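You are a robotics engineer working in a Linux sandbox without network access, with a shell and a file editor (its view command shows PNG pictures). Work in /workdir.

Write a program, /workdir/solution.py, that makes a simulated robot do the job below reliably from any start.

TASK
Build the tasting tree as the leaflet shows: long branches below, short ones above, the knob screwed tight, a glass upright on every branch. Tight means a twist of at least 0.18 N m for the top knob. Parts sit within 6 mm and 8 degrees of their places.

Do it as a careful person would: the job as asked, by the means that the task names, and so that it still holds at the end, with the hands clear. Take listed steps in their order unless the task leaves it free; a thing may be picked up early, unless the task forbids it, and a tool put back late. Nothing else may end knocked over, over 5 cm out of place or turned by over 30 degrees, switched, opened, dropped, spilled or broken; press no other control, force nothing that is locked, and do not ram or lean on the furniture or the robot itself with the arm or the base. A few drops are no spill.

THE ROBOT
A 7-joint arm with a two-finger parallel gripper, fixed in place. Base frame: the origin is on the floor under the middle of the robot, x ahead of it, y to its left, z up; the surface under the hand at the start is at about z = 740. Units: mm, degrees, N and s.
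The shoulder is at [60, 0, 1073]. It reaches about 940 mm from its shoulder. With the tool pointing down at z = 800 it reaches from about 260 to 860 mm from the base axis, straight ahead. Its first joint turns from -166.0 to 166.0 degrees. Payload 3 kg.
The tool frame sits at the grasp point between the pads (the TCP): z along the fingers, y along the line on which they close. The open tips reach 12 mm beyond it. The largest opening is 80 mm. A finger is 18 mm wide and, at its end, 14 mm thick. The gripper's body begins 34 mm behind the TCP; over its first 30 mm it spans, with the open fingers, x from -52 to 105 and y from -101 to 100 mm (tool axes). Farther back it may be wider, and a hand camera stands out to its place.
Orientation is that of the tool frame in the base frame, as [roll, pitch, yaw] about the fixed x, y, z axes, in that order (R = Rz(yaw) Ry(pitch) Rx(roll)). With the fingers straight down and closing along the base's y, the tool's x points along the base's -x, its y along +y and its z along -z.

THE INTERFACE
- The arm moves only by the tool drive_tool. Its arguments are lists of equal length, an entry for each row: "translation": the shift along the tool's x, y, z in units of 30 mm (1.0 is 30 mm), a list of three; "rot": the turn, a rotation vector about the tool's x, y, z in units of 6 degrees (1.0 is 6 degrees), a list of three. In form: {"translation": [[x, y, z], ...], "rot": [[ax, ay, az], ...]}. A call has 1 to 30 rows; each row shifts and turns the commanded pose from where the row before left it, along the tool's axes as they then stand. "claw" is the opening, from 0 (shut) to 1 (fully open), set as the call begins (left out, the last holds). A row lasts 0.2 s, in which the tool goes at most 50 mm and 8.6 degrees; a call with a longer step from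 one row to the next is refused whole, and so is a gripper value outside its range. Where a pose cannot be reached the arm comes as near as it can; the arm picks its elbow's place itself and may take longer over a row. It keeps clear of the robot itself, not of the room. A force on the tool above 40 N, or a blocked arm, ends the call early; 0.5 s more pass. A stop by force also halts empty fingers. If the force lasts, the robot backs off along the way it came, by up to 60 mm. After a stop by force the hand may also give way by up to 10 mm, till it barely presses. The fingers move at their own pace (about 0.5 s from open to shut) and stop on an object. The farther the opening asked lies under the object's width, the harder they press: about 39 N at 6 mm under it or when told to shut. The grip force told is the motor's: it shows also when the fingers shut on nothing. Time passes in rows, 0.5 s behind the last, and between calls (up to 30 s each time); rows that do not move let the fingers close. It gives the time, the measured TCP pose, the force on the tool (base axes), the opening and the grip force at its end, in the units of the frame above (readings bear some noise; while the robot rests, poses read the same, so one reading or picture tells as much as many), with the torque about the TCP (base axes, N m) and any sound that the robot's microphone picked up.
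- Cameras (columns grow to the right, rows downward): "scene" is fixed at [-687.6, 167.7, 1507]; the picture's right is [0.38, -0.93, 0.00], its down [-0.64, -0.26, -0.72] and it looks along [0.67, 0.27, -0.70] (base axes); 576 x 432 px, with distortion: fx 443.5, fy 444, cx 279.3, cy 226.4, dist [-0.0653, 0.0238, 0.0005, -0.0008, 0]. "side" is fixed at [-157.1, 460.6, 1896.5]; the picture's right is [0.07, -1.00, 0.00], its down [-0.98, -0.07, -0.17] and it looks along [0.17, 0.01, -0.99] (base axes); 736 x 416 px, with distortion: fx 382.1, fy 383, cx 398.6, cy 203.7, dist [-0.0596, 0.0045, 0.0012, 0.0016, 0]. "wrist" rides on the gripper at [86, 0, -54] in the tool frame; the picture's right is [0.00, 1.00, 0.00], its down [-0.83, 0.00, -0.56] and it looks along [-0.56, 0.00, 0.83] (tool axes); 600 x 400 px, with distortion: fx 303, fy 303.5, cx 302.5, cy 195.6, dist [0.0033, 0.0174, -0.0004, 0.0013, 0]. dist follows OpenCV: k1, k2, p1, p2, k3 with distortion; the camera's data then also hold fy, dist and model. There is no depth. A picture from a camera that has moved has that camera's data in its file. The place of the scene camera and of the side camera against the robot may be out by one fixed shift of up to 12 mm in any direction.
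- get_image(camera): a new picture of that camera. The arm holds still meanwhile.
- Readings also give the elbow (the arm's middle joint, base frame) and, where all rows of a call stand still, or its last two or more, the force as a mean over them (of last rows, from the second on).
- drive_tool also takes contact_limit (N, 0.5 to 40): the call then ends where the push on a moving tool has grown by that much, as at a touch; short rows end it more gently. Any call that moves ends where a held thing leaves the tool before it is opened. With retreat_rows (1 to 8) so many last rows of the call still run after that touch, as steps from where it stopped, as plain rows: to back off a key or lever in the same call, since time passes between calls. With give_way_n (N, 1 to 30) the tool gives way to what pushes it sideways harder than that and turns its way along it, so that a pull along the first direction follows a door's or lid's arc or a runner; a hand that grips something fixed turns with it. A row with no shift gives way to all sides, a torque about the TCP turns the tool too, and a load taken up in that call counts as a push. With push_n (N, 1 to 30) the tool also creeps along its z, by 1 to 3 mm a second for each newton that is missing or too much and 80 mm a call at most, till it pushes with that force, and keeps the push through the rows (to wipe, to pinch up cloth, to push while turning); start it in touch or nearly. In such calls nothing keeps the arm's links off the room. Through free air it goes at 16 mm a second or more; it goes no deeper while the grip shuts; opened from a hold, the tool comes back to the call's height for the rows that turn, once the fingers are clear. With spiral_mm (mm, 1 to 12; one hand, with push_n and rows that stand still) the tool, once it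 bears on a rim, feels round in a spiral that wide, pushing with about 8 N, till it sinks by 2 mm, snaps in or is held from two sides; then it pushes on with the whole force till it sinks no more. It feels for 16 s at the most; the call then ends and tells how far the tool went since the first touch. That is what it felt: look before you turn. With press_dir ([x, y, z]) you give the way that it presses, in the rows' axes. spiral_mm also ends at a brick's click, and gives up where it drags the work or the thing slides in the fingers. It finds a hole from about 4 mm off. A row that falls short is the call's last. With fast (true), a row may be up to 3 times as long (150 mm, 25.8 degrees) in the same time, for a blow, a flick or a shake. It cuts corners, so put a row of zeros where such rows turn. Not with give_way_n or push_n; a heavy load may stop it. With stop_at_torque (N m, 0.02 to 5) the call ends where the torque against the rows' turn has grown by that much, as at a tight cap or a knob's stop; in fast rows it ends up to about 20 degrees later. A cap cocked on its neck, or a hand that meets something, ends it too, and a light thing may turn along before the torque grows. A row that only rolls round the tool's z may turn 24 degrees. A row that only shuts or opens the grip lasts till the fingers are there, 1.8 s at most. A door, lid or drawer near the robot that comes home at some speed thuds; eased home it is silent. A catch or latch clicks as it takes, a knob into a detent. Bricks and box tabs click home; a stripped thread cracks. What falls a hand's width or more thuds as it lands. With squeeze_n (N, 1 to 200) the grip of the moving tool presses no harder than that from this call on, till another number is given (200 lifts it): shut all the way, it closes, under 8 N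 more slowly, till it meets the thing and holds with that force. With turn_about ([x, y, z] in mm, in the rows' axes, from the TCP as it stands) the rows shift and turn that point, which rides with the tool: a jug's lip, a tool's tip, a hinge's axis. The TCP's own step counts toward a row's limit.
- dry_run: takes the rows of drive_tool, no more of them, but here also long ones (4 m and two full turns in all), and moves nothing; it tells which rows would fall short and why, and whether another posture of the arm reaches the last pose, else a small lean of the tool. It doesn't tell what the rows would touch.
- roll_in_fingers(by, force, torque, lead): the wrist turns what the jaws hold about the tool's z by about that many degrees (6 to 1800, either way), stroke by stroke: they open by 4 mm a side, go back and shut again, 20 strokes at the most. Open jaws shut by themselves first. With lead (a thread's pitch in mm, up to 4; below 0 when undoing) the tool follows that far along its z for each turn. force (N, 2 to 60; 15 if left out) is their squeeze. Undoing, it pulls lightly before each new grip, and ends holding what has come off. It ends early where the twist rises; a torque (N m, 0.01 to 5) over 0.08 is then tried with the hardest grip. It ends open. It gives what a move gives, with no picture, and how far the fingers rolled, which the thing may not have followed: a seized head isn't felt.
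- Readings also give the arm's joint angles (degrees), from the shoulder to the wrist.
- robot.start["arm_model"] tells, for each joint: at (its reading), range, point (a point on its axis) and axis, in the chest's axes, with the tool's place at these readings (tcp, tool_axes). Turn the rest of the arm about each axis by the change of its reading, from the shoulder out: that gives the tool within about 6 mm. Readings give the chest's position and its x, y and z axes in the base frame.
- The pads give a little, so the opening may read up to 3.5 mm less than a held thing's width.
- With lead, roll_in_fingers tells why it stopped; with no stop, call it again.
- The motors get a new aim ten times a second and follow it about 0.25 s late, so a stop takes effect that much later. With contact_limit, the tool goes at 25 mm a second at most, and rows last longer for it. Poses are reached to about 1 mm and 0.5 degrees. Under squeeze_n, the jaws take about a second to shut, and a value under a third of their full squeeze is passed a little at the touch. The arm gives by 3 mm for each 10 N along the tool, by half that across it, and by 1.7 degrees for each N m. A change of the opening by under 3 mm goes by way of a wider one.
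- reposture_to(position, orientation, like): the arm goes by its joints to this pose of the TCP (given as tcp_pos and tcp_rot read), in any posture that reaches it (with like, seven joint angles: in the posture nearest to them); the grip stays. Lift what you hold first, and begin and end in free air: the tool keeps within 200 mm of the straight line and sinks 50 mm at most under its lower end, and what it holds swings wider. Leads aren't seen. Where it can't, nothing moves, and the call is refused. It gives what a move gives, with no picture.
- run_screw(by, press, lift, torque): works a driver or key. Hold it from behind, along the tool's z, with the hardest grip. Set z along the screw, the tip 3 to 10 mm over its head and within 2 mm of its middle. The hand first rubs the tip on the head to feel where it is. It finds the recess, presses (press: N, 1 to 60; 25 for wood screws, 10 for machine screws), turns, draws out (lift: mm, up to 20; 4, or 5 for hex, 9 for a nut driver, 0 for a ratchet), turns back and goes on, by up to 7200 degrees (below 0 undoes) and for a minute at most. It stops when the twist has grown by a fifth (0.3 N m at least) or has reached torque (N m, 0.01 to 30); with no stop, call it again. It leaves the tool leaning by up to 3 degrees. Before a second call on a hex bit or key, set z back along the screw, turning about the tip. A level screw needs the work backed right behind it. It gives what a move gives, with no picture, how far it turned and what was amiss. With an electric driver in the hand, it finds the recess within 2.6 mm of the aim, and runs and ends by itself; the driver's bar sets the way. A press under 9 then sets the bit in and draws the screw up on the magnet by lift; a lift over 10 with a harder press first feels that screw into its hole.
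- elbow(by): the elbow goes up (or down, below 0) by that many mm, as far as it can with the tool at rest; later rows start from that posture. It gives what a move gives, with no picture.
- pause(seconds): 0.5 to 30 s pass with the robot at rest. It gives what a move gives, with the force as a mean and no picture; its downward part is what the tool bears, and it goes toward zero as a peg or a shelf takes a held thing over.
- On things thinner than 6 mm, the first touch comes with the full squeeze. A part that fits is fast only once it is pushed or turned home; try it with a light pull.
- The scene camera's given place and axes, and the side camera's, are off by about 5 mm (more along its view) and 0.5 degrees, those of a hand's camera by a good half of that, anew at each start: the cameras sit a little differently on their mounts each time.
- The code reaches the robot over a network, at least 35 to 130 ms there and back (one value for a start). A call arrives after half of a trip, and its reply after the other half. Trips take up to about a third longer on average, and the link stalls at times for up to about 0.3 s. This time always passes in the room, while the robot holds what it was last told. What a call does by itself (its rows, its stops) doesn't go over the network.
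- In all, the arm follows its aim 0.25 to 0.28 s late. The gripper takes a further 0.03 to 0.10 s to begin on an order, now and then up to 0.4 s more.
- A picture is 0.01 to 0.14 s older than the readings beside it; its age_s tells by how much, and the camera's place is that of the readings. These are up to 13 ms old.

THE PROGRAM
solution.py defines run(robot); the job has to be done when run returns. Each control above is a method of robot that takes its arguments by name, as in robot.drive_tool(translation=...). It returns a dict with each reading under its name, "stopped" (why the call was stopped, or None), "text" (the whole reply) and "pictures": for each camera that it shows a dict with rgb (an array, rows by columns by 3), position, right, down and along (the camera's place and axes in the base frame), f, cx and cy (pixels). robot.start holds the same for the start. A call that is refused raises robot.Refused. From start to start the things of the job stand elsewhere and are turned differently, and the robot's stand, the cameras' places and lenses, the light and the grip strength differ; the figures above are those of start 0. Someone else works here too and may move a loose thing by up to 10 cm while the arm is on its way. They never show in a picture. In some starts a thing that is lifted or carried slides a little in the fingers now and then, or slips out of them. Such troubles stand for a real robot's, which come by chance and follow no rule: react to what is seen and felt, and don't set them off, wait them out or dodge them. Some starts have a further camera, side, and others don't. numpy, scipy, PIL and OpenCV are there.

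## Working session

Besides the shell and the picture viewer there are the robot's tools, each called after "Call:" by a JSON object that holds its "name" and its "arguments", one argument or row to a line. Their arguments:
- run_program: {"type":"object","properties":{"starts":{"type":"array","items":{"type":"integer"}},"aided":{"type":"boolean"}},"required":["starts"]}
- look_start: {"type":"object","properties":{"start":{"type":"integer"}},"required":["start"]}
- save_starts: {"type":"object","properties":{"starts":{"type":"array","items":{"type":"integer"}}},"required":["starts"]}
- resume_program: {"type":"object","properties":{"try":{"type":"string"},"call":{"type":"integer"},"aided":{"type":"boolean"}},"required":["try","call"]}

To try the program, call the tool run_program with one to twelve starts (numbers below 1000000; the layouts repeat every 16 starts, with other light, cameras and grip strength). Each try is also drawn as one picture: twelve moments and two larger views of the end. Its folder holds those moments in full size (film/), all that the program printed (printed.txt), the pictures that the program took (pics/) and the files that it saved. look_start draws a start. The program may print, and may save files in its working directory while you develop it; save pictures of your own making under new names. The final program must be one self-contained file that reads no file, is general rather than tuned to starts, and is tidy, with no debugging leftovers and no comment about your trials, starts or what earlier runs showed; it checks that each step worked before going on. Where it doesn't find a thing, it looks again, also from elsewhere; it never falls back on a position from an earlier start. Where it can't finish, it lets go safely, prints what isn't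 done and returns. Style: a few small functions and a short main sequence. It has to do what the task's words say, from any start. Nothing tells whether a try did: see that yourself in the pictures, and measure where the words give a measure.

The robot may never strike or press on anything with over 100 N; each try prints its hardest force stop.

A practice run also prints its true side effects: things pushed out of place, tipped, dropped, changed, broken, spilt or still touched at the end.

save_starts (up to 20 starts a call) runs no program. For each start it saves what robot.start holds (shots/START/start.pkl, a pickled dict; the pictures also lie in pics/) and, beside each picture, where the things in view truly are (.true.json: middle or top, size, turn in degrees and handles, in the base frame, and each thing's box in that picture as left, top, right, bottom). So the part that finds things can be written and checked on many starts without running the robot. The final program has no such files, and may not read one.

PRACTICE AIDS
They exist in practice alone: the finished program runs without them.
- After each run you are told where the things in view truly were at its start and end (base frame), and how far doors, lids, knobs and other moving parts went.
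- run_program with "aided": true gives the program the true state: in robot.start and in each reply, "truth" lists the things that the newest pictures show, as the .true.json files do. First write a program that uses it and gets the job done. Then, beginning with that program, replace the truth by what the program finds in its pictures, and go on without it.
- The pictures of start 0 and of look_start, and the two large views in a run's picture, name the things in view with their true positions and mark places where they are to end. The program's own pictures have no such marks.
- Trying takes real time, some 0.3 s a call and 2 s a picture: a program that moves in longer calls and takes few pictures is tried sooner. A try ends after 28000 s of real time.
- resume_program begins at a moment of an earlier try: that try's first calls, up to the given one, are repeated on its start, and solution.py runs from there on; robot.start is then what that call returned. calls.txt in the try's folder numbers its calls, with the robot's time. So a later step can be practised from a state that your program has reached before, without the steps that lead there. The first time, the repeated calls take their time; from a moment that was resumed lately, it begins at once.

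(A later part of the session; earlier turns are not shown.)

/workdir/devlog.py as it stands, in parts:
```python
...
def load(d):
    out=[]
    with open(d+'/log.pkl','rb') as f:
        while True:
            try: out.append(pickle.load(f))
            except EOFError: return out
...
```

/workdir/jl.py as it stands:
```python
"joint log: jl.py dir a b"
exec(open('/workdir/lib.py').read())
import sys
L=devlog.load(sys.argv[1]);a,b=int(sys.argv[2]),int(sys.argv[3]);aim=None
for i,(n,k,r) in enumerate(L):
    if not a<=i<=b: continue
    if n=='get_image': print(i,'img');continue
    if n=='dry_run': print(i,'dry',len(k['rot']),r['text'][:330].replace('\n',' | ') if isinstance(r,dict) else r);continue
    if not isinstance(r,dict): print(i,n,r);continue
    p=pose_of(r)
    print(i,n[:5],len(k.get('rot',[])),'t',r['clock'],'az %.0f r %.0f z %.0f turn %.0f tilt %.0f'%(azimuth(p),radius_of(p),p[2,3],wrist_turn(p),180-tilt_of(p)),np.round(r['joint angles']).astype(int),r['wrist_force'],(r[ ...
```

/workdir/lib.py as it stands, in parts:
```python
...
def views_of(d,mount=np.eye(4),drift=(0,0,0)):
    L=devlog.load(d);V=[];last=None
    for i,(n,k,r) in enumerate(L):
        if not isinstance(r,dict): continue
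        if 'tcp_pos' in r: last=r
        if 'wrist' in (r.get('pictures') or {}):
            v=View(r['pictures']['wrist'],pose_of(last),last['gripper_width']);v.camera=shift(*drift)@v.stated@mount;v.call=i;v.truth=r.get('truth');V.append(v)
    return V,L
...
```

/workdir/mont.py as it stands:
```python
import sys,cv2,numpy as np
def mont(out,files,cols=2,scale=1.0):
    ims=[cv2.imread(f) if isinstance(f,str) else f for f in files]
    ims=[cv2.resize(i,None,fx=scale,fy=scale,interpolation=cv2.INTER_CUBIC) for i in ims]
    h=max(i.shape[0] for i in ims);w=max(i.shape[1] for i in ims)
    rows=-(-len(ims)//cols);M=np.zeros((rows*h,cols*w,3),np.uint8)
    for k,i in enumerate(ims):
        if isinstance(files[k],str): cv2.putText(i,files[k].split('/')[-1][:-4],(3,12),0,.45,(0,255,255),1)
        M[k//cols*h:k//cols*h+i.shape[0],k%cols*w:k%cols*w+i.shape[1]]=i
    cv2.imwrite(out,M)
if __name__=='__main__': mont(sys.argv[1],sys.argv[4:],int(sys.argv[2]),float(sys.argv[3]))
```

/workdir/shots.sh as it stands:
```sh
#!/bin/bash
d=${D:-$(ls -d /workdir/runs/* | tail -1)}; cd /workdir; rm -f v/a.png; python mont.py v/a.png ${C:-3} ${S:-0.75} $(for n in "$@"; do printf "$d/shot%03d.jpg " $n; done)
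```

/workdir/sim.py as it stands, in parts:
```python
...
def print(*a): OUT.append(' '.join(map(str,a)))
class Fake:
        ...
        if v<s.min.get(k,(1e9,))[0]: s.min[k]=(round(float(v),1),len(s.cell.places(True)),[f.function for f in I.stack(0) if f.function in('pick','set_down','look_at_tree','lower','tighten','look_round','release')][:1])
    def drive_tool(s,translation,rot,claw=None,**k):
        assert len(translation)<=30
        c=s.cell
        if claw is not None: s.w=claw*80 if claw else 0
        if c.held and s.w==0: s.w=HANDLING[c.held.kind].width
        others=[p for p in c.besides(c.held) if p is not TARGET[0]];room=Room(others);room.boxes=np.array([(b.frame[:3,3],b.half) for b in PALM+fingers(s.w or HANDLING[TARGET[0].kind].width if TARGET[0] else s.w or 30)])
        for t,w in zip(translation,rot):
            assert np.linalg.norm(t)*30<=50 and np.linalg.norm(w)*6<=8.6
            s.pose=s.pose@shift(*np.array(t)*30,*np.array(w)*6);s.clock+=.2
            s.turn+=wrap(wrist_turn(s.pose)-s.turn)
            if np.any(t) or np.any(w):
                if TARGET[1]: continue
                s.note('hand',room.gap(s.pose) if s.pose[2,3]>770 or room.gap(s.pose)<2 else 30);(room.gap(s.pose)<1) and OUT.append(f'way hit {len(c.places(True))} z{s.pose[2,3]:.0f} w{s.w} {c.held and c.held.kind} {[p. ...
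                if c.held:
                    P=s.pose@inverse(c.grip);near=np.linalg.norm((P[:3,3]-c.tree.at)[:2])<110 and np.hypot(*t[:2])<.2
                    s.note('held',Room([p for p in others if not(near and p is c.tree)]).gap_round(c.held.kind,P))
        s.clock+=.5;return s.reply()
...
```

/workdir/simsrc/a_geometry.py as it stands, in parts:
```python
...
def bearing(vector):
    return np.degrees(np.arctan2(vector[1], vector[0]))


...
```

View /workdir/v/a.png

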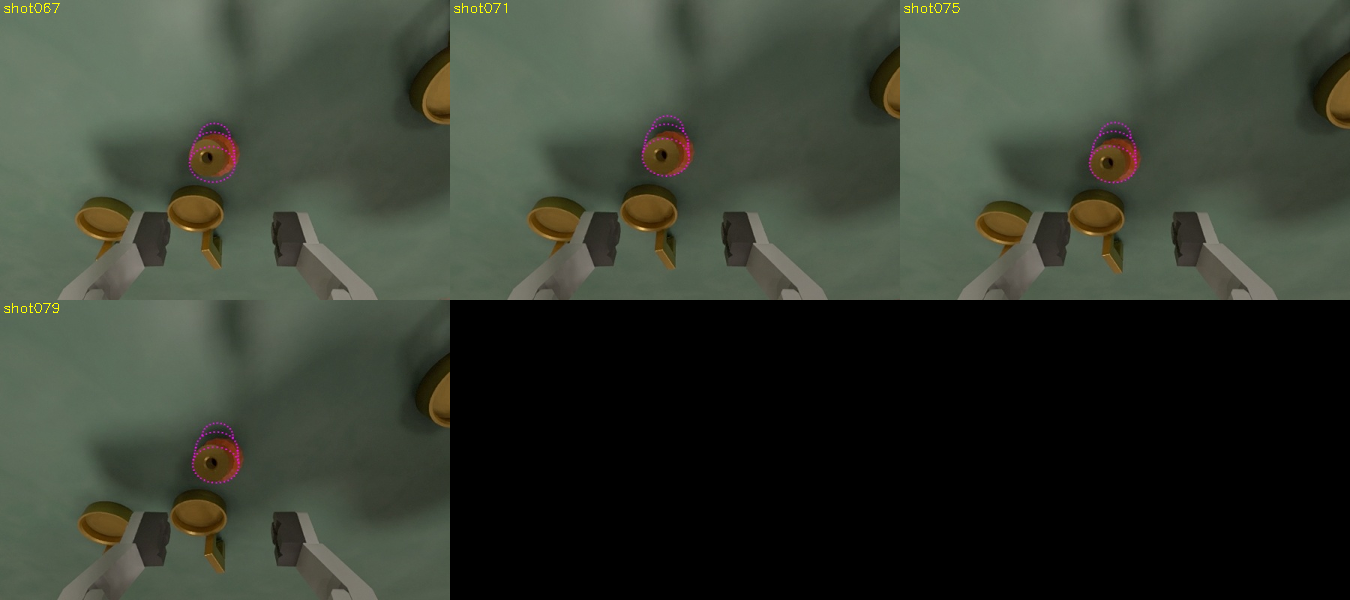

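```bash
cd /workdir && sed -n 7,26p runs/028_start21/printed.txt | cut -c1-200; echo; sed -n 150,205p runs/028_start21/printed.txt | cut -c1-200; echo;  sed -n 50,76p runs/028_start26/printed.txt | cut -c1-200; echo; sed -n 28,36p runs/028_start29/printed.txt | cut -c1-200;  sed -n 98,135p runs/028_start29/printed.txt | cut -c1-200
```

```text
Moving a sleeve to a free spot.
  refit sleeve #5 [ 1.94 -1.27  0.    0.    0.    0.  ] 0.58/105
shut t 51.1 F [ 0.01  0.   -0.03] w 23.5 [-0.27  0.65 -0.4   0.1   0.1   0.1 ]  
set down t 62.7 F [0.6 0.2 0.2] w 0.0 [ 0.66 -0.73 58.7   0.1   0.    0.2 ] row 7: the held thing left the tool; th 
  refit sleeve #6 [-1.27  6.28  0.    0.    0.   -0.  ] 0.00/105
Setback: the sleeve did not stay where it was put.
  refit foot #7 [-0.6   1.01  0.    0.    0.    0.28] 0.72/1575
  refit long branch #8 [-0.39 -1.16  0.51  0.   -0.12 -4.22] -0.00/867
  refit long branch #9 [ 4.2  -2.6  -0.17 -0.01  0.43 -0.34] 0.01/791
  refit long branch #10 [-0.83  2.17 -0.11  0.03  0.9   5.09] -0.02/878
  refit long branch #11 [ 0.66 -3.13  0.02  0.02  0.14  4.18] 0.03/853
  fallen sleeve #12 [-38.67 -29.79  -5.35 -34.09  85.44  33.97] 0.68/366
['k', 's', 'l', 'l', 's', 's', 'l', 'h', 'g', 'g', 'g', 'g', 'g', 'g', 's', 'g', 'l', 'g', 's']
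Moving a short branch to a free spot.
  refit short branch #13 [-1.22 -1.59  0.    0.    0.    0.24] 0.76/220
shut t 160.7 F [0.21 0.2  0.66] w 7.3 [-0.25  0.35  0.1   0.2  -0.1   0.11]  
set down t 175.8 F [ 0.5  0.9 -0.4] w 7.3 [ 0.52  0.16  4.4  -0.    0.1  -0.16] row 4: the force on the tool changed by 
  refit short branch #14 [-1.4   0.03  0.    0.    0.   -0.12] 0.82/222
CK p0 call 73 t 180.1 real 289
  refit long branch #15 [-2.15 -0.33  0.    0.    0.    0.05] 0.77/220

  inhand short branch #73 [-0.86 -0.08  0.76 -0.31  0.57 -0.02] 0.65/147
  refit foot #74 [-0.33  0.45  0.    0.    0.   -0.15] 0.69/1141
  inhand short branch #75 [ 0.26 -0.06 -0.   -0.1   0.18 -0.29] 0.61/152
  tree under the hand 0.70/813
pushed t 865.4 F [ 0.6 -0.1 -0.2] w 7.4 [-0.2  -0.13  1.62 -0.12  0.55 -0.07] row 18: the force on the tool changed b 
  refit short branch #76 [-0.4  -0.28 -0.5  -0.02  1.31  0.38] 0.63/210
CK p10 call 320 t 869.8 real 1411
Setback: found no short branch that can be brought to the tree.
  refit foot #77 [ 0.48 -0.47  0.    0.    0.    0.02] 0.67/4714
  refit foot #78 [-0.59  0.72  0.    0.    0.    0.03] 0.72/6095
  refit short branch #79 [ 0.11  4.1  -0.74  0.05 -0.7   3.95] 0.01/763
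['g', 'g', 'g', 'g', 'g', 'g', 'g', 's', 'g']
CK p10 call 336 t 902.0 real 1458
Moving a short branch to a free spot.
  refit short branch #80 [-0.9  2.5  0.   0.   0.  -0.6] 0.84/210
shut t 925.2 F [-0.18 -0.06 -0.22] w 7.6 [-0.24  0.12 -0.5   0.01 -0.4  -0.03]  
set down t 938.7 F [0.4 0.9 0.1] w 7.6 [-0.48 -0.12  0.1   0.13 -0.2  -0.13] row 7: the force on the tool changed by 
  refit short branch #81 [ 0.12 -0.93  0.    0.    0.    0.13] 0.84/193
CK p10 call 350 t 942.9 real 1510
  refit short branch #82 [-0.31  0.86  0.    0.    0.   -0.31] 0.81/220
shut t 954.1 F [-0.12  0.01  0.07] w 7.0 [-0.38 -0.77  0.8  -0.1  -0.    0.17]  
  inhand short branch #83 [-0.57  0.36  0.08  0.68  0.48  0.07] 0.72/146
  refit foot #84 [ 0.34 -0.34  0.    0.    0.   -0.02] 0.68/1353
  inhand short branch #85 [-0.16  0.1  -0.23  0.17 -0.    0.14] 0.68/148
  tree under the hand 0.66/1013
pushed t 984.6 F [-0.2 -0.7  0.3] w 7.0 [ 1.26 -0.45 16.83  0.15  0.52 -0.29] row 6: the force on the tool changed by 
pushed t 988.1 F [ 0.4 -0.8 -0.6] w 7.0 [ 1.26 -0.65  0.53  0.14  0.51  0.21] row 15: the force on the tool changed b 
  refit short branch #86 [-0.78 -0.22 -0.6   0.05  0.74  0.13] 0.67/202
CK p11 call 372 t 992.4 real 1591
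  unwind [116.  -6. -30. 122.  -4.  63. -42.] 1001.3 [ 83.  -6.   2. 122.   0.  63. -45.] 1003.0
  refit glass #87 [ 0.37 -1.45  0.    0.    0.    0.  ] 0.77/129
shut t 1014.0 F [-0.11  0.07  0.32] w 51.1 [ 0.31  0.54  0.4   0.27  0.1  -0.09]  
  inhand glass #88 [ 0.4   0.14  0.59  0.37 -0.88  0.14] 0.67/112
  refit foot #89 [-0.4   0.09  0.    0.    0.   -0.1 ] 0.67/1621
  inhand glass #90 [-0.54  0.52  0.41  0.18  0.09  0.06] 0.74/111
  tree under the hand 0.63/513
pushed t 1036.0 F [0.9 0.6 2. ] w 51.1 [ 0.15  0.8   0.7  -0.04 -0.31  0.14] row 13: the force on the tool changed b 
  refit glass #91 [ 1.01  0.4   0.34 -0.05  0.77 -0.  ] 0.75/100
CK p12 call 393 t 1040.4 real 1649
  refit glass #92 [ 1.55 -0.48  0.    0.    0.    0.  ] 0.76/129
shut t 1054.6 F [-0.05 -0.09  0.  ] w 50.8 [ 0.27  0.15  0.2   0.05 -0.1  -0.3 ]  
Setback: a move was stopped: stopped in row 8: the held thing left the tool; the commanded pose is now the measured one.
set down t 1068.0 F [-0.1  0.6  0.2] w 0.0 [ 0.07 -0.65 -8.4   0.1   0.3  -0.  ]  
  refit foot #93 [ 0.01 -0.7   0.    0.    0.    0.02] 0.66/5287
  refit foot #94 [0.04 0.69 0.   0.   0.   0.04] 0.71/6880
  refit glass #95 [ 0.71  0.32 -0.48 -0.02  0.63  0.  ] 0.74/346
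  refit glass #96 [-2.97 -0.23  0.35  0.05  0.33  0.  ] 0.12/288
  refit glass #97 [-3.25 -0.24 -0.35 -0.06 -0.55 -0.  ] 0.07/292
  refit glass #98 [-2.72  0.46  0.11  0.05 -0.4  -0.  ] 0.13/287
  fallen glass #99 [-28.29 -17.86   4.25 -25.29  83.02  27.25] 0.75/448
['g', 'g', 'g', 'g', 'g', 'g', 'g']
CK p12 call 436 t 1148.8 real 1785
  refit glass #100 [ 1.75 -0.71  0.    0.    0.    0.  ] 0.65/79
shut t 1173.1 F [-0.09  0.21 -0.12] w 48.8 [-0.04  0.27 -0.6   0.1   0.1  -0.  ]  
  inhand glass #101 [-0.47  0.14 -0.03 -0.19  0.61  0.08] 0.73/97
  refit foot #102 [ 0.18 -0.4   0.    0.    0.   -0.01] 0.73/1372

CK p1 call 123 t 299.8 real 497
  refit long branch #28 [ 2.09  1.26  0.    0.    0.   -0.9 ] 0.66/230
shut t 315.3 F [ 0.   -0.08  0.03] w 7.5 [ 0.76 -0.19 -0.59 -0.02  0.1   0.14]  
  inhand long branch #29 [-1.33 -0.34  0.18  0.52  0.04  0.11] 0.68/158
  refit foot #30 [0.03 0.04 0.   0.   0.   0.35] 0.72/602
  inhand long branch #31 [-0.59  0.14 -0.02  0.11  0.22  0.17] 0.67/157
  tree under the hand 0.67/303
pushed t 339.5 F [-0.5 -0.4  0.1] w 7.5 [ 0.29 -0.18 19.73 -0.06  0.64 -0.13] row 6: the force on the tool changed by 
pushed t 341.2 F [-0.8  0.  -0.7] w 7.5 [-0.61 -0.08 15.43  0.03  0.24  0.04] row 6: the force on the tool changed by 
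pushed t 343.1 F [-0.3  0.9 -1.4] w 7.5 [-1.51  0.42 11.73 -0.07  0.03  0.39] row 7: the force on the tool changed by 
pushed t 344.9 F [ 0.3 -0.1 -0.9] w 7.5 [-0.91  0.62  7.63  0.13 -0.47  0.2 ] row 7: the force on the tool changed by 
pushed t 347.1 F [-0.7 -0.3 -1.4] w 7.5 [-0.51  0.52  1.43  0.18  0.34  0.13] row 8: the force on the tool changed by 
  refit long branch #32 [-1.16  0.99  0.12  0.05 -0.05 -0.04] 0.34/239
Setback: the long branch does not sit in its place.
  unwind [-32.  11. 122. 122. -11.  64. -37.] 359.7 [ 83.  -6.   4. 122.   0.  63. -45.] 363.9
  refit foot #33 [-1.26 -0.7   0.    0.    0.    0.65] 0.65/1959
  refit foot #34 [ 1.43  0.3   0.    0.    0.   -0.26] 0.68/2443
  refit long branch #35 [-0.83 -0.43  0.33  0.   -0.73  3.94] -0.00/868
  refit long branch #36 [ 3.22 -2.89 -0.37  0.02  0.08  0.46] -0.00/830
  refit long branch #37 [ 0.25  0.69 -0.46 -0.01 -0.64 -0.27] 0.10/864
  fallen long branch #38 [ 65.82   0.26  37.7  -58.15   0.19 168.17] 0.67/1007
['s', 's', 'l', 's', 's', 's', 'g', 'g', 'l', 'g', 'g', 'g', 'g', 'g', 'g', 'k', 'h', 'l']
Moving a long branch to a free spot.
  refit long branch #39 [-0.03  1.   -0.01  0.   -0.    0.  ] 0.72/224
shut t 476.0 F [0.37 0.34 1.51] w 7.5 [ 0.48 -0.02 -0.05 -0.12  0.16 -0.04]  
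  inhand long branch #40 [ 0.35 -0.19 -1.42 -0.03  0.25  0.64] 0.72/79
set down t 493.3 F [-0.7 -0.4  0.2] w 7.5 [ 0.31  0.55 -1.47  0.04 -0.01  0.13] row 8: the force on the tool changed by 

  inhand long branch #15 [ 0.02 -0.3  -0.38  0.23 -0.21  0.17] 0.69/191
  tree under the hand 0.60/236
pushed t 160.8 F [0.4 0.1 0.6] w 7.5 [-0.82 -0.06  1.39 -0.08  0.56  0.09] row 18: the force on the tool changed b 
  refit long branch #16 [-0.05 -0.13  1.27 -0.02  0.72 -0.01] 0.71/244
CK p2 call 71 t 165.2 real 300
  refit long branch #17 [-0.12 -0.78  0.    0.    0.    0.03] 0.79/226
Setback: the hand met something on its way to the long branch.
  refit foot #18 [-0.15 -0.11  0.    0.    0.   -0.08] 0.72/2398
  refit foot #19 [-0.02  0.14  0.    0.    0.    0.35] 0.70/3265
chest position: [-0.2, 0.2, 1073.1]
chest axes: [[1.0, 0.0, 0.0001], [0.0, 1.0, -0.0002], [-0.0001, 0.0002, 1.0]]
roll t 557.8 F [ 0.06  0.93 -0.23] w 43.5 [  -2.49   -4.05  191.2  -119.7  -133.48    0.06]  
roll end t 575.1 F [ 0.  -0.2  0.3] w 27.2 [  -2.69   -4.05  191.2  -119.7  -133.48    0.06]  no room for the strokes {'fingers rolled': 0.0, 'strokes': 3}
  torque [0.02, 0.01, 0.01]
  twist [0.16, -0.04, -0.01] None [-13.39   4.09  -4.35   0.26   1.42   2.08] lbow: [-119.8, 272.0, 1085.0]
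joints allow a turn about the tool's z of: [0.0, -330.0]
chest position: [-0.3, 0.2, 1073.1]
chest axes: [[1.0, 0.0, 0.0002], [0.0, 1.0, -0.0002], [-0.0002, 0.0002, 1.0]]
roll t 585.9 F [-0.24  1.38 -0.49] w 43.4 [   0.21  -15.15  194.6  -120.89 -131.09   -1.55]  
roll end t 608.0 F [ 0.1 -0.6 -0.6] w 24.4 [  -2.99  -15.15  194.5  -120.29 -131.38   -0.97]  no room for the strokes {'fingers rolled': 0.0, 'strokes': 3}
  torque [0.02, -0.05, 0.0]
  twist [-0.08, 0.02, -0.02] stopped in row 9: the held thing left the tool; the commanded pose is now the measured one [-5.   -5.32  1.52  0.1  -0.8  -0.09] ]
chest position: [-0.1, -0.2, 1073.1]
chest axes: [[1.0, 0.0, 0.0], [0.0, 1.0, 0.0002], [0.0, -0.0002, 1.0]]
stopped in row 9: the held thing left the tool; the commanded pose is now the measured one
roll t 614.3 F [-0.28  0.03 -0.12] w 44.3 [  -8.49  -23.05  192.5  -120.97 -131.87    0.4 ]  
roll end t 618.8 F [-0.01 -0.32  0.24] w 0.1 [  -7.59  -23.35  192.   -120.58 -131.91   -0.35] e shut, and hold nothing {'fingers rolled': 0.0, 'strokes': 0}
Setback: the knob is not between the fingers.
  unwind [ 135.   94. -121.  109.   83.  121.  -18.] 630.0 [ 78.  -6.  -4. 122.  -0.  63. -45.] 634.8
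  refit foot #48 [-3.9  -1.13  0.    0.    0.    3.33] 0.71/4502
  refit foot #49 [ 0.21  0.57  0.    0.    0.   -0.06] 0.72/4669
  refit short branch #50 [ 1.71  2.27 -0.45 -0.01 -0.03  4.7 ] 0.03/722
  refit short branch #51 [-0.48  3.8  -0.22 -0.04 -0.18  0.14] 0.06/758
  refit short branch #52 [ 0.19 -4.23 -0.73 -0.03  0.24 -3.94] -0.01/713
  refit short branch #53 [ 1.06 -2.31 -0.3  -0.03  0.33 -4.77] 0.02/726
['s', 's', 'g', 'g', 'g', 'g', 'g', 's', 'g', 's', 'g', 'g']
CK p7 call 239 t 664.2 real 1127
  refit knob #54 [-0.28  0.1   0.42  0.11 -0.14 -0.  ] 0.62/78
roll t 687.3 F [2.08 0.72 4.57] w 26.7 [   0.16   -0.02  191.7    89.94 -155.9    -0.35]  
roll end t 753.8 F [0.22 0.16 0.11] w 42.2 [  -0.14   -0.82  189.4   -90.6  -155.54    0.  ]  {'fingers rolled': 1020.0, 'strokes': 7}
roll t 753.8 F [0.22 0.16 0.11] w 42.2 [  -0.14   -0.82  189.4   -90.6  -155.54    0.  ]  {'fingers rolled': 1020.0, 'strokes': 7}
roll end t 790.6 F [-0.23 -0.01 -0.01] w 42.3 [  0.26  -0.02 188.2  -30.05 177.11  -0.54] t the wrist rose to the torque asked fo {'fingers rolled': 311.0, 'strokes': 4}
  torque [-0.13, 0.05, -0.03]
  twist [0.21, -0.04, 0.01] stopped in row 4: the torque grew by the amount asked; the commanded pose is now the measured one [0.  0.  0.  0.  0.  0.5] ]
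chest position: [-0.1, -0.0, 1073.1]
chest axes: [[1.0, 0.0, 0.0], [0.0, 1.0, 0.0], [0.0, 0.0, 1.0]]
stopped in row 4: the torque grew by the amount asked; the commanded pose is now the measured one
```

```bash
cd /workdir && sed -n 7,49p runs/028_start26/printed.txt | cut -c1-170; D=runs/028_start26 ./shots.sh 5 6 31 32 38 40; python jl.py runs/028_start29 180 222 | cut -c1-200;  python jl.py runs/028_start29 70 82 | cut -c1-200
```

```text
Moving a knob to a free spot.
  refit knob #5 [ 1.02 -1.3   0.    0.    0.    0.  ] 0.66/76
shut t 47.6 F [0.19 0.17 0.06] w 27.0 [-0.9  -0.22  0.41 -0.   -0.2  -0.1 ]  
set down t 63.4 F [ 1.   0.1 -0.4] w 27.0 [-0.28 -0.85  0.    0.1   0.   -0.  ] row 9: the force on the tool changed by 
  refit knob #6 [-0.41  0.89  0.    0.    0.   -0.  ] 0.69/76
Moving a hub to a free spot.
  refit hub #7 [ 0.32 -0.    0.    0.    0.   -0.09] 0.78/198
shut t 82.4 F [0.1  0.02 0.06] w 58.2 [-0.81  0.51  0.41 -0.3   0.1  -0.25]  
set down t 97.1 F [0.  0.3 0.3] w 58.2 [-0.86  0.71  0.    0.    0.   -0.15] row 8: the force on the tool changed by 
  refit hub #8 [0.94 1.15 0.   0.   0.   0.91] 0.79/198
Moving a short branch to a free spot.
  refit short branch #9 [-1.65  0.68  0.    0.    0.   -0.73] 0.74/209
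shut t 116.8 F [ 0.02 -0.17  0.12] w 7.5 [-0.69  1.38  0.41 -0.    0.2   0.08]  
set down t 132.8 F [ 0.1 -0.3  0.2] w 7.5 [ 0.12 -0.95 -0.1  -0.1   0.1  -0.01] row 7: the force on the tool changed by 
  refit short branch #10 [ 0.54  0.44  0.    0.    0.   -0.28] 0.82/234
CK p0 call 58 t 137.1 real 237
  refit long branch #11 [ 6.52  4.81  0.    0.    0.   -3.81] 0.08/260
Setback: the long branch is not where it was.
  refit foot #12 [ 0.59  0.63  0.    0.    0.   -0.11] 0.70/1589
  refit long branch #13 [ 0.72 -0.11  0.63  0.09 -0.39  4.58] -0.00/871
  refit long branch #14 [ 3.77 -2.86  0.25 -0.    0.44 -4.56] 0.01/830
  refit long branch #15 [-0.03  0.55  0.3   0.03 -0.24 -0.32] -0.01/870
  refit long branch #16 [-0.66 -2.64  0.02 -0.05  0.14 -1.04] -0.01/890
['k', 's', 's', 's', 'l', 'l', 'g', 's', 's', 'l', 'l', 'g', 'g', 'g', 'g', 'g', 'g', 'g', 'h']
CK p0 call 79 t 181.9 real 307
  refit long branch #17 [ 1.8   1.15  0.    0.    0.   -0.62] 0.78/246
shut t 208.1 F [ 0.    0.14 -0.03] w 7.6 [ 0.13  0.96 -0.49  0.3   0.3   0.01]  
Setback: a move was stopped: stopped in row 9: the held thing left the tool; the commanded pose is now the measured one.
  refit foot #18 [1.2  1.92 0.   0.   0.   0.06] 0.70/1588
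  refit long branch #19 [ 0.5   1.69  0.59  0.03 -0.03  4.62] 0.00/871
  refit long branch #20 [ 3.91 -3.02 -0.23  0.    0.58 -0.03] -0.00/829
  refit long branch #21 [ 0.06  0.47 -0.01  0.03 -0.01 -0.03] -0.01/870
  refit long branch #22 [-2.26 -2.88  0.99 -0.03  0.19 -0.39] -0.00/921
['s', 'l', 'g', 's', 's', 's', 's', 'l', 'g', 'g', 'g', 'g', 'l', 'l', 'g', 'g', 'g', 'k', 'h']
CK p0 call 104 t 244.6 real 400
  refit long branch #23 [ 2.95 -0.3   0.    0.    0.    0.46] 0.80/261
shut t 271.6 F [-0.17 -0.12 -0.07] w 7.7 [-0.76  0.4   0.11 -0.03 -0.   -0.17]  
  inhand long branch #24 [-0.77 -0.14  0.87  0.13  1.15  0.42] 0.66/186
  refit foot #25 [0.23 0.01 0.   0.   0.   0.42] 0.75/412
  inhand long branch #26 [ 0.4  -0.41 -0.79 -0.43 -0.83  0.33] 0.71/186
  tree under the hand 0.73/69
pushed t 295.6 F [ 0.7  0.2 -1.1] w 7.7 [-0.16  0.78  1.31  0.02  0.39  0.11] row 19: the force on the tool changed b 
  refit long branch #27 [-0.42 -0.03  0.76  0.01  1.29  0.06] 0.70/239
180 dry 9 every row is in reach
181 drive 16 t 420.5 az 77 r 530 z 954 turn 107 tilt 24 [100   6 -18 133 -34  42 -77] [0.6, -0.1, -0.8]  
182 drive 15 t 424.1 az 78 r 476 z 820 turn 147 tilt 24 [104  20 -32 142 -81   2 -68] [-0.4, -0.5, -0.2]  
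183 img
184 drive 15 t 427.9 az 76 r 497 z 763 turn 149 tilt 24 [  98   34  -28  128 -106   -2  -41] [-1.2, 0.1, -0.7]  
185 drive 5 t 429.7 az 76 r 497 z 763 turn 149 tilt 24 [  98   34  -28  128 -106   -2  -41] [0.5, 0.3, 0.3]  
186 drive 4 t 431.1 az 77 r 498 z 784 turn 149 tilt 24 [107  32 -37 132 -92  -6 -54] [-0.2, 0.0, -0.6]  
187 drive 27 t 437.1 az 82 r 548 z 963 turn 34 tilt 24 [ 98  19 -13 108  -8  74 -28] [0.0, -0.7, 0.2]  
188 img
189 drive 9 t 440.5 az 73 r 627 z 960 turn 44 tilt 26 [ 91  33 -16  88  -8  80 -38] [0.6, -0.3, -0.2]  
190 drive 4 t 441.9 az 73 r 627 z 944 turn 44 tilt 26 [ 91  34 -16  88  -8  79 -38] [0.5, 0.4, -0.2]  
191 img
192 drive 3 t 443.6 az 73 r 627 z 940 turn 44 tilt 26 [ 91  34 -16  89  -8  78 -38] [0.1, -0.2, -0.7]  
193 drive 10 t 445.6 az 73 r 627 z 932 turn 44 tilt 26 [ 90  35 -16  89  -8  77 -38] [0.5, -0.3, 0.3] stopped in row 8: the force on the tool changed by as much as was aske 
194 drive 4 t 447.2 az 73 r 627 z 932 turn 44 tilt 26 [ 90  35 -16  89  -8  77 -38] [-0.1, -0.4, 0.5]  
195 drive 11 t 449.9 az 75 r 647 z 985 turn 42 tilt 26 [ 90  36 -15  79  -8  86 -38] [0.1, -0.2, 0.0]  
196 img
197 drive 8 t 452.6 az 73 r 626 z 974 turn 44 tilt 0 [ 83  20 -11 108   5  53 -47] [-0.7, -0.9, 1.1]  
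198 img
199 drive 13 t 456.1 az 73 r 628 z 932 turn 44 tilt 0 [ 84  23 -12 109   6  49 -48] [0.3, 0.1, -0.5]  
200 drive 3 t 457.3 az 73 r 627 z 932 turn 43 tilt 0 [ 85  23 -12 109   6  48 -47] [-0.7, -0.4, -0.7]  
201 drive 5 t 459.1 az 73 r 627 z 932 turn 43 tilt 0 [ 85  23 -12 109   6  48 -48] [0.1, 1.1, 0.8]  
202 drive 10 t 461.7 az 73 r 628 z 932 turn -17 tilt 0 [ 91  24 -20 109  10  49  10] [0.2, 1.9, 3.7]  
203 roll_ 0 t 524.1 az 73 r 627 z 930 turn 201 tilt 0 [136  87 -96 103  86  95 119] [-0.1, 0.2, -1.2]  
204 roll_ 0 t 547.1 az 73 r 627 z 930 turn 201 tilt 0 [135  90 -98 103  89  98 119] [-0.8, -0.1, 0.0] the arm has no room for the strokes 
205 drive 5 t 548.7 az 73 r 627 z 930 turn 201 tilt 0 [135  90 -98 103  89  98 119] [0.2, 0.7, 0.1]  
206 drive 30 t 555.3 az 73 r 620 z 932 turn 200 tilt 1 [ 135   98 -103  105   95  104  119] [-0.6, 14.9, 11.8]  
207 drive 4 t 557.8 az 73 r 622 z 931 turn 200 tilt 1 [ 135   97 -103  104   95  104  119] [0.0, -0.2, -0.1]  
208 roll_ 0 t 575.1 az 73 r 622 z 931 turn 200 tilt 1 [ 135   97 -103  104   95  104  119] [0.0, -0.2, 0.3] the arm has no room for the strokes 
209 drive 5 t 576.7 az 73 r 622 z 931 turn 200 tilt 1 [ 135   97 -103  104   95  104  119] [0.8, 0.5, 0.1]  
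210 drive 30 t 583.3 az 72 r 611 z 935 turn 198 tilt 2 [138  90 -98 108  90  98 119] [-2.6, 13.0, 7.8]  
211 drive 4 t 585.9 az 73 r 612 z 934 turn 199 tilt 2 [138  90 -98 108  89  97 119] [0.8, 0.6, -0.3]  
212 roll_ 0 t 608.0 az 73 r 611 z 934 turn 199 tilt 2 [138  90 -98 108  89  97 119] [0.1, -0.6, -0.6] the arm has no room for the strokes 
213 drive 5 t 609.6 az 73 r 611 z 934 turn 199 tilt 2 [138  90 -98 108  89  97 119] [-1.0, -3.1, 0.0]  
214 drive 30 t 611.9 az 73 r 604 z 933 turn 199 tilt 1 [139  89 -97 109  88  97 119] [-1.4, -9.3, -1.6] stopped in row 9: the held thing left the tool; the commanded pose is  
215 drive 4 t 614.3 az 73 r 602 z 932 turn 198 tilt 1 [139  88 -97 109  87  97 119] [0.5, -0.4, -0.4]  
216 roll_ 0 t 618.8 az 73 r 602 z 932 turn 199 tilt 1 [140  88 -97 109  87  96 118] [0.5, -0.2, 0.8] the jaws are shut, and hold nothing 
217 drive 5 t 620.3 az 73 r 602 z 932 turn 199 tilt 1 [140  88 -97 109  87  96 118] [-0.3, -0.4, -0.1]  
218 drive 3 t 621.7 az 73 r 602 z 932 turn 199 tilt 1 [140  88 -97 109  87  96 118] [1.2, -1.0, 0.4]  
219 drive 5 t 623.3 az 73 r 601 z 983 turn 199 tilt 1 [ 139   85 -102  108   83  100  119] [0.3, -0.7, 0.3]  
220 drive 16 t 627.1 az 73 r 560 z 1038 turn -54 tilt 0 [ 136   99 -117  112   88  119    8] [-0.2, 0.1, -0.4]  
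221 drive 15 t 628.5 az 73 r 549 z 1051 turn -30 tilt 0 [ 137   98 -118  112   87  120  -18] [-0.5, -0.5, 0.2]  
222 drive 5 t 630.0 az 73 r 550 z 1090 turn -30 tilt 0 [ 135   94 -121  109   83  121  -18] [0.5, -0.1, -0.2]  
70 drive 11 t 165.2 az 67 r 649 z 873 turn 110 tilt 9 [  75   34  -12  101   19   51 -124] [0.3, 1.0, 0.6]  
71 img
72 dry 5 every row is in reach
73 dry 12 every row is in reach
74 drive 16 t 170.1 az 90 r 649 z 955 turn 147 tilt 10 [  90   29    0   94    5   66 -151] [0.3, 0.2, 0.3]  
75 drive 15 t 173.7 az 106 r 651 z 824 turn 172 tilt 10 [  98   42    9   94   -6   55 -169] [0.4, -0.2, 0.6]  
76 img
77 drive 15 t 176.9 az 106 r 643 z 784 turn 173 tilt 10 [  99   45    8   95   -6   50 -170] [0.3, 0.3, 0.7] stopped in row 11: the force on the tool changed by as much as was ask 
78 drive 3 t 178.2 az 106 r 643 z 784 turn 173 tilt 10 [  99   45    8   95   -6   50 -170] [-0.7, 0.3, 1.2]  
79 drive 9 t 180.6 az 106 r 643 z 954 turn 173 tilt 10 [  97   29   11   94   -4   67 -170] [-0.2, 0.4, 1.4]  
80 drive 26 t 186.7 az 110 r 496 z 1185 turn -0 tilt 17 [ 99   0  11 100   0  98   0] [-0.1, -0.1, -0.5]  
81 img
82 drive 8 t 189.1 az 85 r 494 z 1185 turn -0 tilt 17 [ 84  -1   1 100   0  97   0] [-0.4, 0.3, 0.2]  
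```

View /workdir/v/a.png

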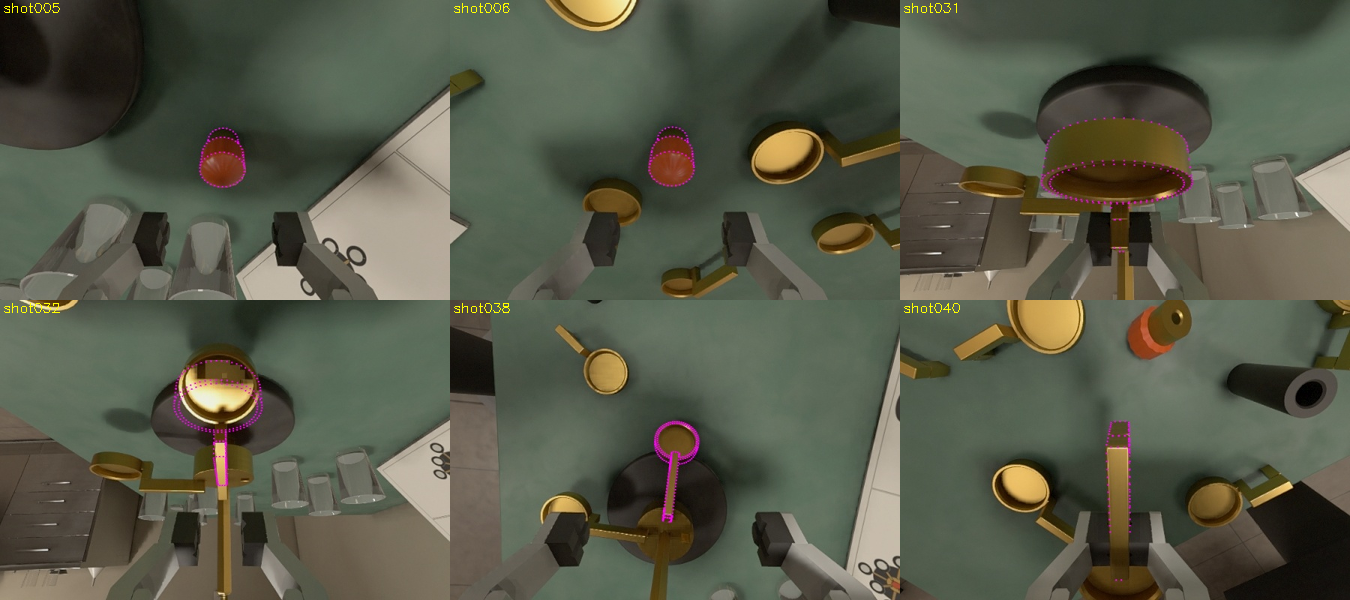

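View /workdir/runs/028_start26/film.png

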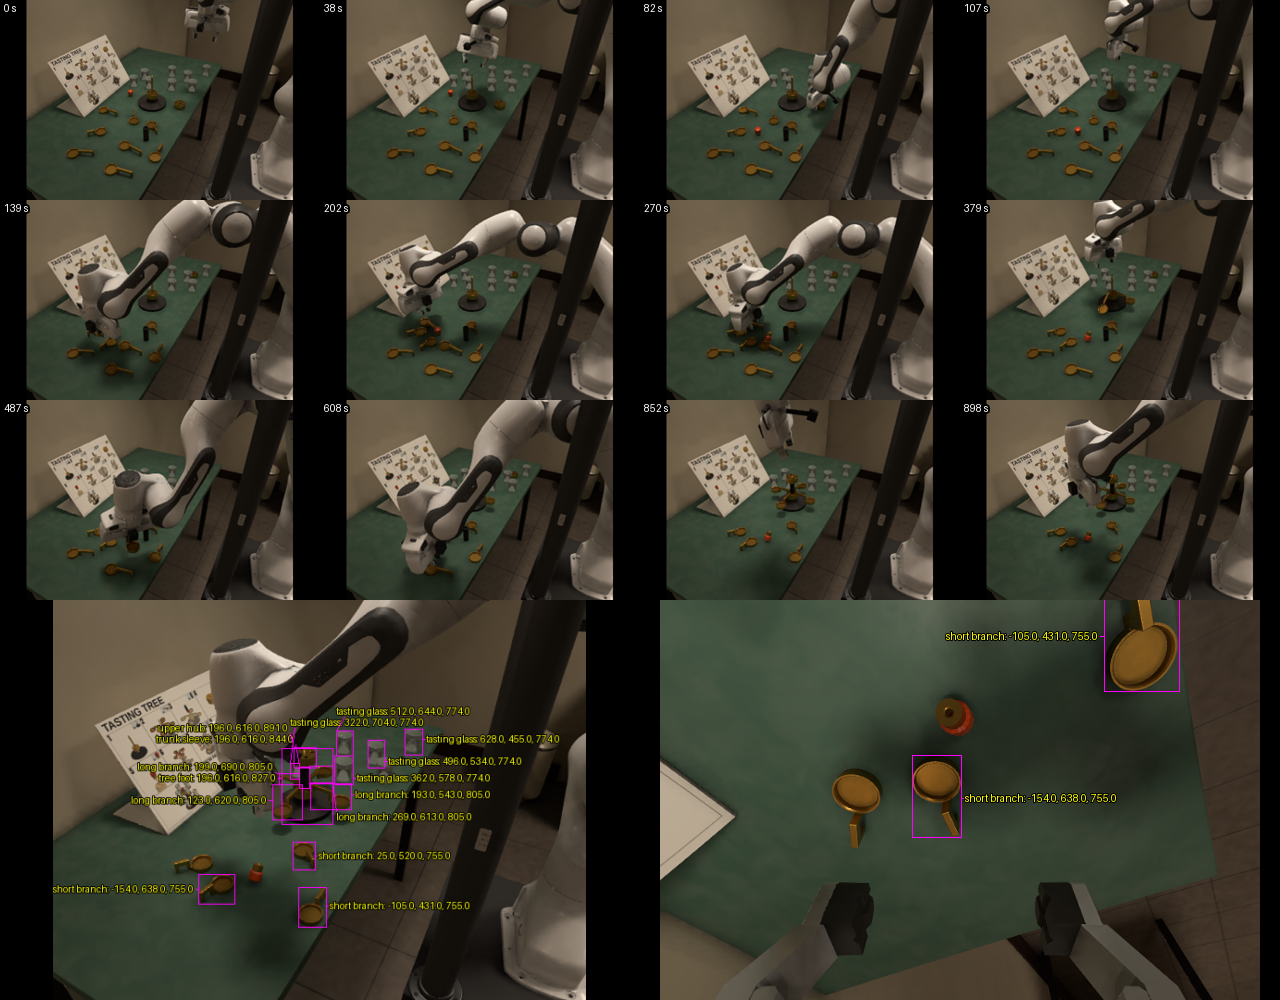

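```bash
cd /workdir && sed -n 33,46p runs/028_start29/printed.txt | cut -c1-170; python - <<'P'
exec(open('/workdir/lib.py').read())
L=devlog.load('runs/028_start29')
for i in (74,75,77,78):
    r=L[i][2];print(i,{k:v for k,v in L[i][1].items() if k not in('rot','translation')},r['tcp_pos'],r['tcp_rot'],r['gripper_width'],r['torque'],r['text'][-200:].replace('\n','|'))
print(np.array(L[77][1]['translation'])*30)
for n in ('p2.ck',):
    d=pickle.load(open('runs/028_start29/'+n,'rb'))
    for p in d['parts']:
        if p and 'long' in p[0]: print(p[0],p[1][:3,3],bearing(p[1][:3,0]))
P
D=runs/028_start29 ./shots.sh 17; python jl.py runs/028_start21 318 350 | cut -c1-260
```

```text
  refit long branch #17 [-0.12 -0.78  0.    0.    0.    0.03] 0.79/226
Setback: the hand met something on its way to the long branch.
  refit foot #18 [-0.15 -0.11  0.    0.    0.   -0.08] 0.72/2398
  refit foot #19 [-0.02  0.14  0.    0.    0.    0.35] 0.70/3265
  refit long branch #20 [-2.94 -3.18  0.44 -0.02  0.51 -0.36] 0.00/819
  refit long branch #21 [ 2.62 -1.4   0.33 -0.   -0.76 -3.57] 0.01/868
['k', 's', 'l', 's', 's', 'g', 'h', 's', 'g', 'g', 'l', 'g', 's', 'g', 'g', 'g', 'g']
CK p2 call 99 t 229.7 real 402
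  refit long branch #22 [-0.13 -0.47  0.    0.    0.   -0.05] 0.80/260
shut t 247.5 F [ 0.17 -0.17  0.12] w 7.6 [ 0.86 -0.77  0.1   0.08 -0.   -0.14]  
  inhand long branch #23 [-0.02 -0.59 -0.26  0.08  0.07  0.07] 0.72/191
  refit foot #24 [ 0.05  0.4   0.    0.    0.   -0.27] 0.72/801
  inhand long branch #25 [ 0.21  0.32 -0.49  0.2  -0.14  0.05] 0.72/189
  tree under the hand 0.60/258
74 {'claw': 0.25} [55.6, 649.3, 954.6] [179.5, 9.5, 57.4] 19.7 [0.02, -0.01, 0.0] lbow: [64.1, 227.0, 1310.9]|joints allow a turn about the tool's z of: [290.0, -60.0]|chest position: [-0.1, -0.1, 1073.1]|chest axes: [[1.0, 0.0001, 0.0], [-0.0001, 1.0, 0.0001], [0.0, -0.0001, 1.0]]
75 {'claw': 0.25} [-119.8, 625.6, 823.9] [-179.9, 9.8, 98.2] 19.7 [0.03, 0.02, 0.0] 54.7, -169.3]|elbow: [9.7, 266.5, 1259.3]|joints allow a turn about the tool's z of: [290.0, -60.0]|chest position: [-0.1, -0.0, 1073.1]|chest axes: [[1.0, 0.0, 0.0], [0.0, 1.0, 0.0], [0.0, 0.0, 1.0]]
77 {'contact_limit': 4} [-118.6, 618.1, 783.5] [-179.9, 9.9, 98.7] 19.7 [-0.02, 0.0, 0.03] [1.0, 0.0, 0.0], [0.0, 1.0, 0.0], [0.0, 0.0, 1.0]]|stopped in row 11: the force on the tool changed by as much as was asked; the commanded pose now lies on the row's line, as far along as the tool got
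78 {'claw': 0.37124999999999997} [-118.6, 618.1, 783.6] [-179.9, 9.9, 98.7] 29.4 [-0.01, -0.01, -0.01] 50.4, -169.6]|elbow: [3.6, 276.6, 1238.8]|joints allow a turn about the tool's z of: [280.0, -60.0]|chest position: [-0.1, -0.0, 1073.1]|chest axes: [[1.0, 0.0, 0.0], [0.0, 1.0, 0.0], [0.0, 0.0, 1.0]]
[[-0.11  0.06  4.28]
 [-0.1   0.06  4.28]
 [-0.1   0.06  4.28]
 [-0.1   0.06  4.28]
 [-0.1   0.05  4.28]
 [-0.1   0.05  4.28]
 [-0.   -0.    4.38]
 [-0.   -0.    4.38]
 [-0.   -0.    4.38]
 [-0.   -0.    4.38]
 [ 0.    0.    4.37]
 [ 0.    0.    4.37]
 [ 0.    0.    4.37]
 [ 0.    0.    4.37]
 [-0.    0.    0.  ]]
long branch [-117.24  443.77  739.9 ] -169.82456921535137
long branch [-94.79 626.91 739.9 ] 100.10821517304569
318 drive 4 t 867.0 az 79 r 677 z 915 turn 144 tilt 9 [  62   38   20   89   -8   63 -140] [0.1, 0.5, 0.4]  
319 drive 11 t 869.8 az 79 r 685 z 974 turn 144 tilt 9 [  61   35   22   84   -7   70 -140] [0.7, -0.2, 0.5]  
320 img
321 drive 3 t 872.1 az 79 r 685 z 974 turn 144 tilt 9 [  61   35   22   84   -7   70 -140] [-0.7, -0.3, -0.3]  
322 drive 1 t 872.8 az 79 r 684 z 983 turn 144 tilt 9 [  61   35   22   83   -7   71 -140] [-0.2, 0.2, 0.8]  
323 drive 26 t 878.9 az 60 r 494 z 1185 turn 0 tilt 17 [ 53  -1   7 100   0  98   0] [0.1, 0.4, 0.5]  
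324 img
325 drive 8 t 881.2 az 85 r 495 z 1186 turn -0 tilt 17 [ 64   0  21 100   0  98   0] [1.0, -0.6, 0.4]  
326 img
327 drive 8 t 883.6 az 110 r 495 z 1186 turn -0 tilt 17 [ 75  -1  34 100   1  97   0] [1.2, 0.5, 0.4]  
328 img
329 drive 23 t 890.5 az 81 r 694 z 991 turn 171 tilt 0 [  55   34   33   88  -20   64 -160] [-0.4, 1.0, 0.3]  
330 img
331 drive 15 t 894.3 az 83 r 641 z 1001 turn 89 tilt 25 [ 74  23  18 100 -35  67 -65] [-0.2, -0.3, 1.0]  
332 img
333 drive 16 t 898.2 az 82 r 586 z 993 turn 0 tilt 0 [ 68  12  14 116  -3  53   2] [-0.3, -0.5, 0.2]  
334 img
335 drive 15 t 902.0 az 80 r 643 z 1000 turn -79 tilt 25 [69 25  6 96 23 69 63] [-0.3, 0.5, -0.1]  
336 img
337 dry 7 every row is in reach
338 dry 10 every row is in reach
339 drive 19 t 915.1 az 87 r 726 z 988 turn 40 tilt 16 [ 80  50  17  55 -22  91 -32] [0.3, -0.4, 0.3]  
340 drive 19 t 919.5 az 90 r 769 z 829 turn 100 tilt 12 [ 78  60  22  65 -36  60 -80] [-0.2, 0.0, 0.1]  
341 img
342 drive 15 t 923.4 az 89 r 772 z 769 turn 100 tilt 12 [ 79  67  21  60 -37  57 -81] [0.8, -0.4, 0.7]  
343 drive 5 t 925.2 az 89 r 772 z 769 turn 100 tilt 12 [ 79  67  21  60 -37  57 -81] [-0.4, 0.2, 0.5]  
344 drive 4 t 926.5 az 89 r 772 z 789 turn 100 tilt 12 [ 78  65  21  62 -37  58 -81] [-0.1, -0.1, -0.2]  
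345 drive 29 t 932.9 az 108 r 611 z 853 turn 60 tilt 12 [ 87  34  25 107 -31  52 -37] [0.3, 0.6, -0.1]  
346 drive 16 t 936.7 az 108 r 611 z 776 turn 59 tilt 11 [ 89  42  22 105 -35  46 -34] [0.1, -0.2, 0.3]  
347 drive 11 t 938.7 az 108 r 611 z 769 turn 59 tilt 11 [ 89  43  22 105 -36  46 -33] [0.4, 0.9, 0.1] stopped in row 7: the force on the tool changed by as much as was aske 
348 drive 4 t 940.1 az 108 r 611 z 769 turn 59 tilt 11 [ 89  43  22 105 -36  46 -33] [0.5, 0.2, -0.1]  
349 drive 11 t 942.9 az 109 r 618 z 828 turn 59 tilt 11 [ 88  38  25 105 -32  51 -35] [-0.5, 0.1, -0.8]  
350 img
```

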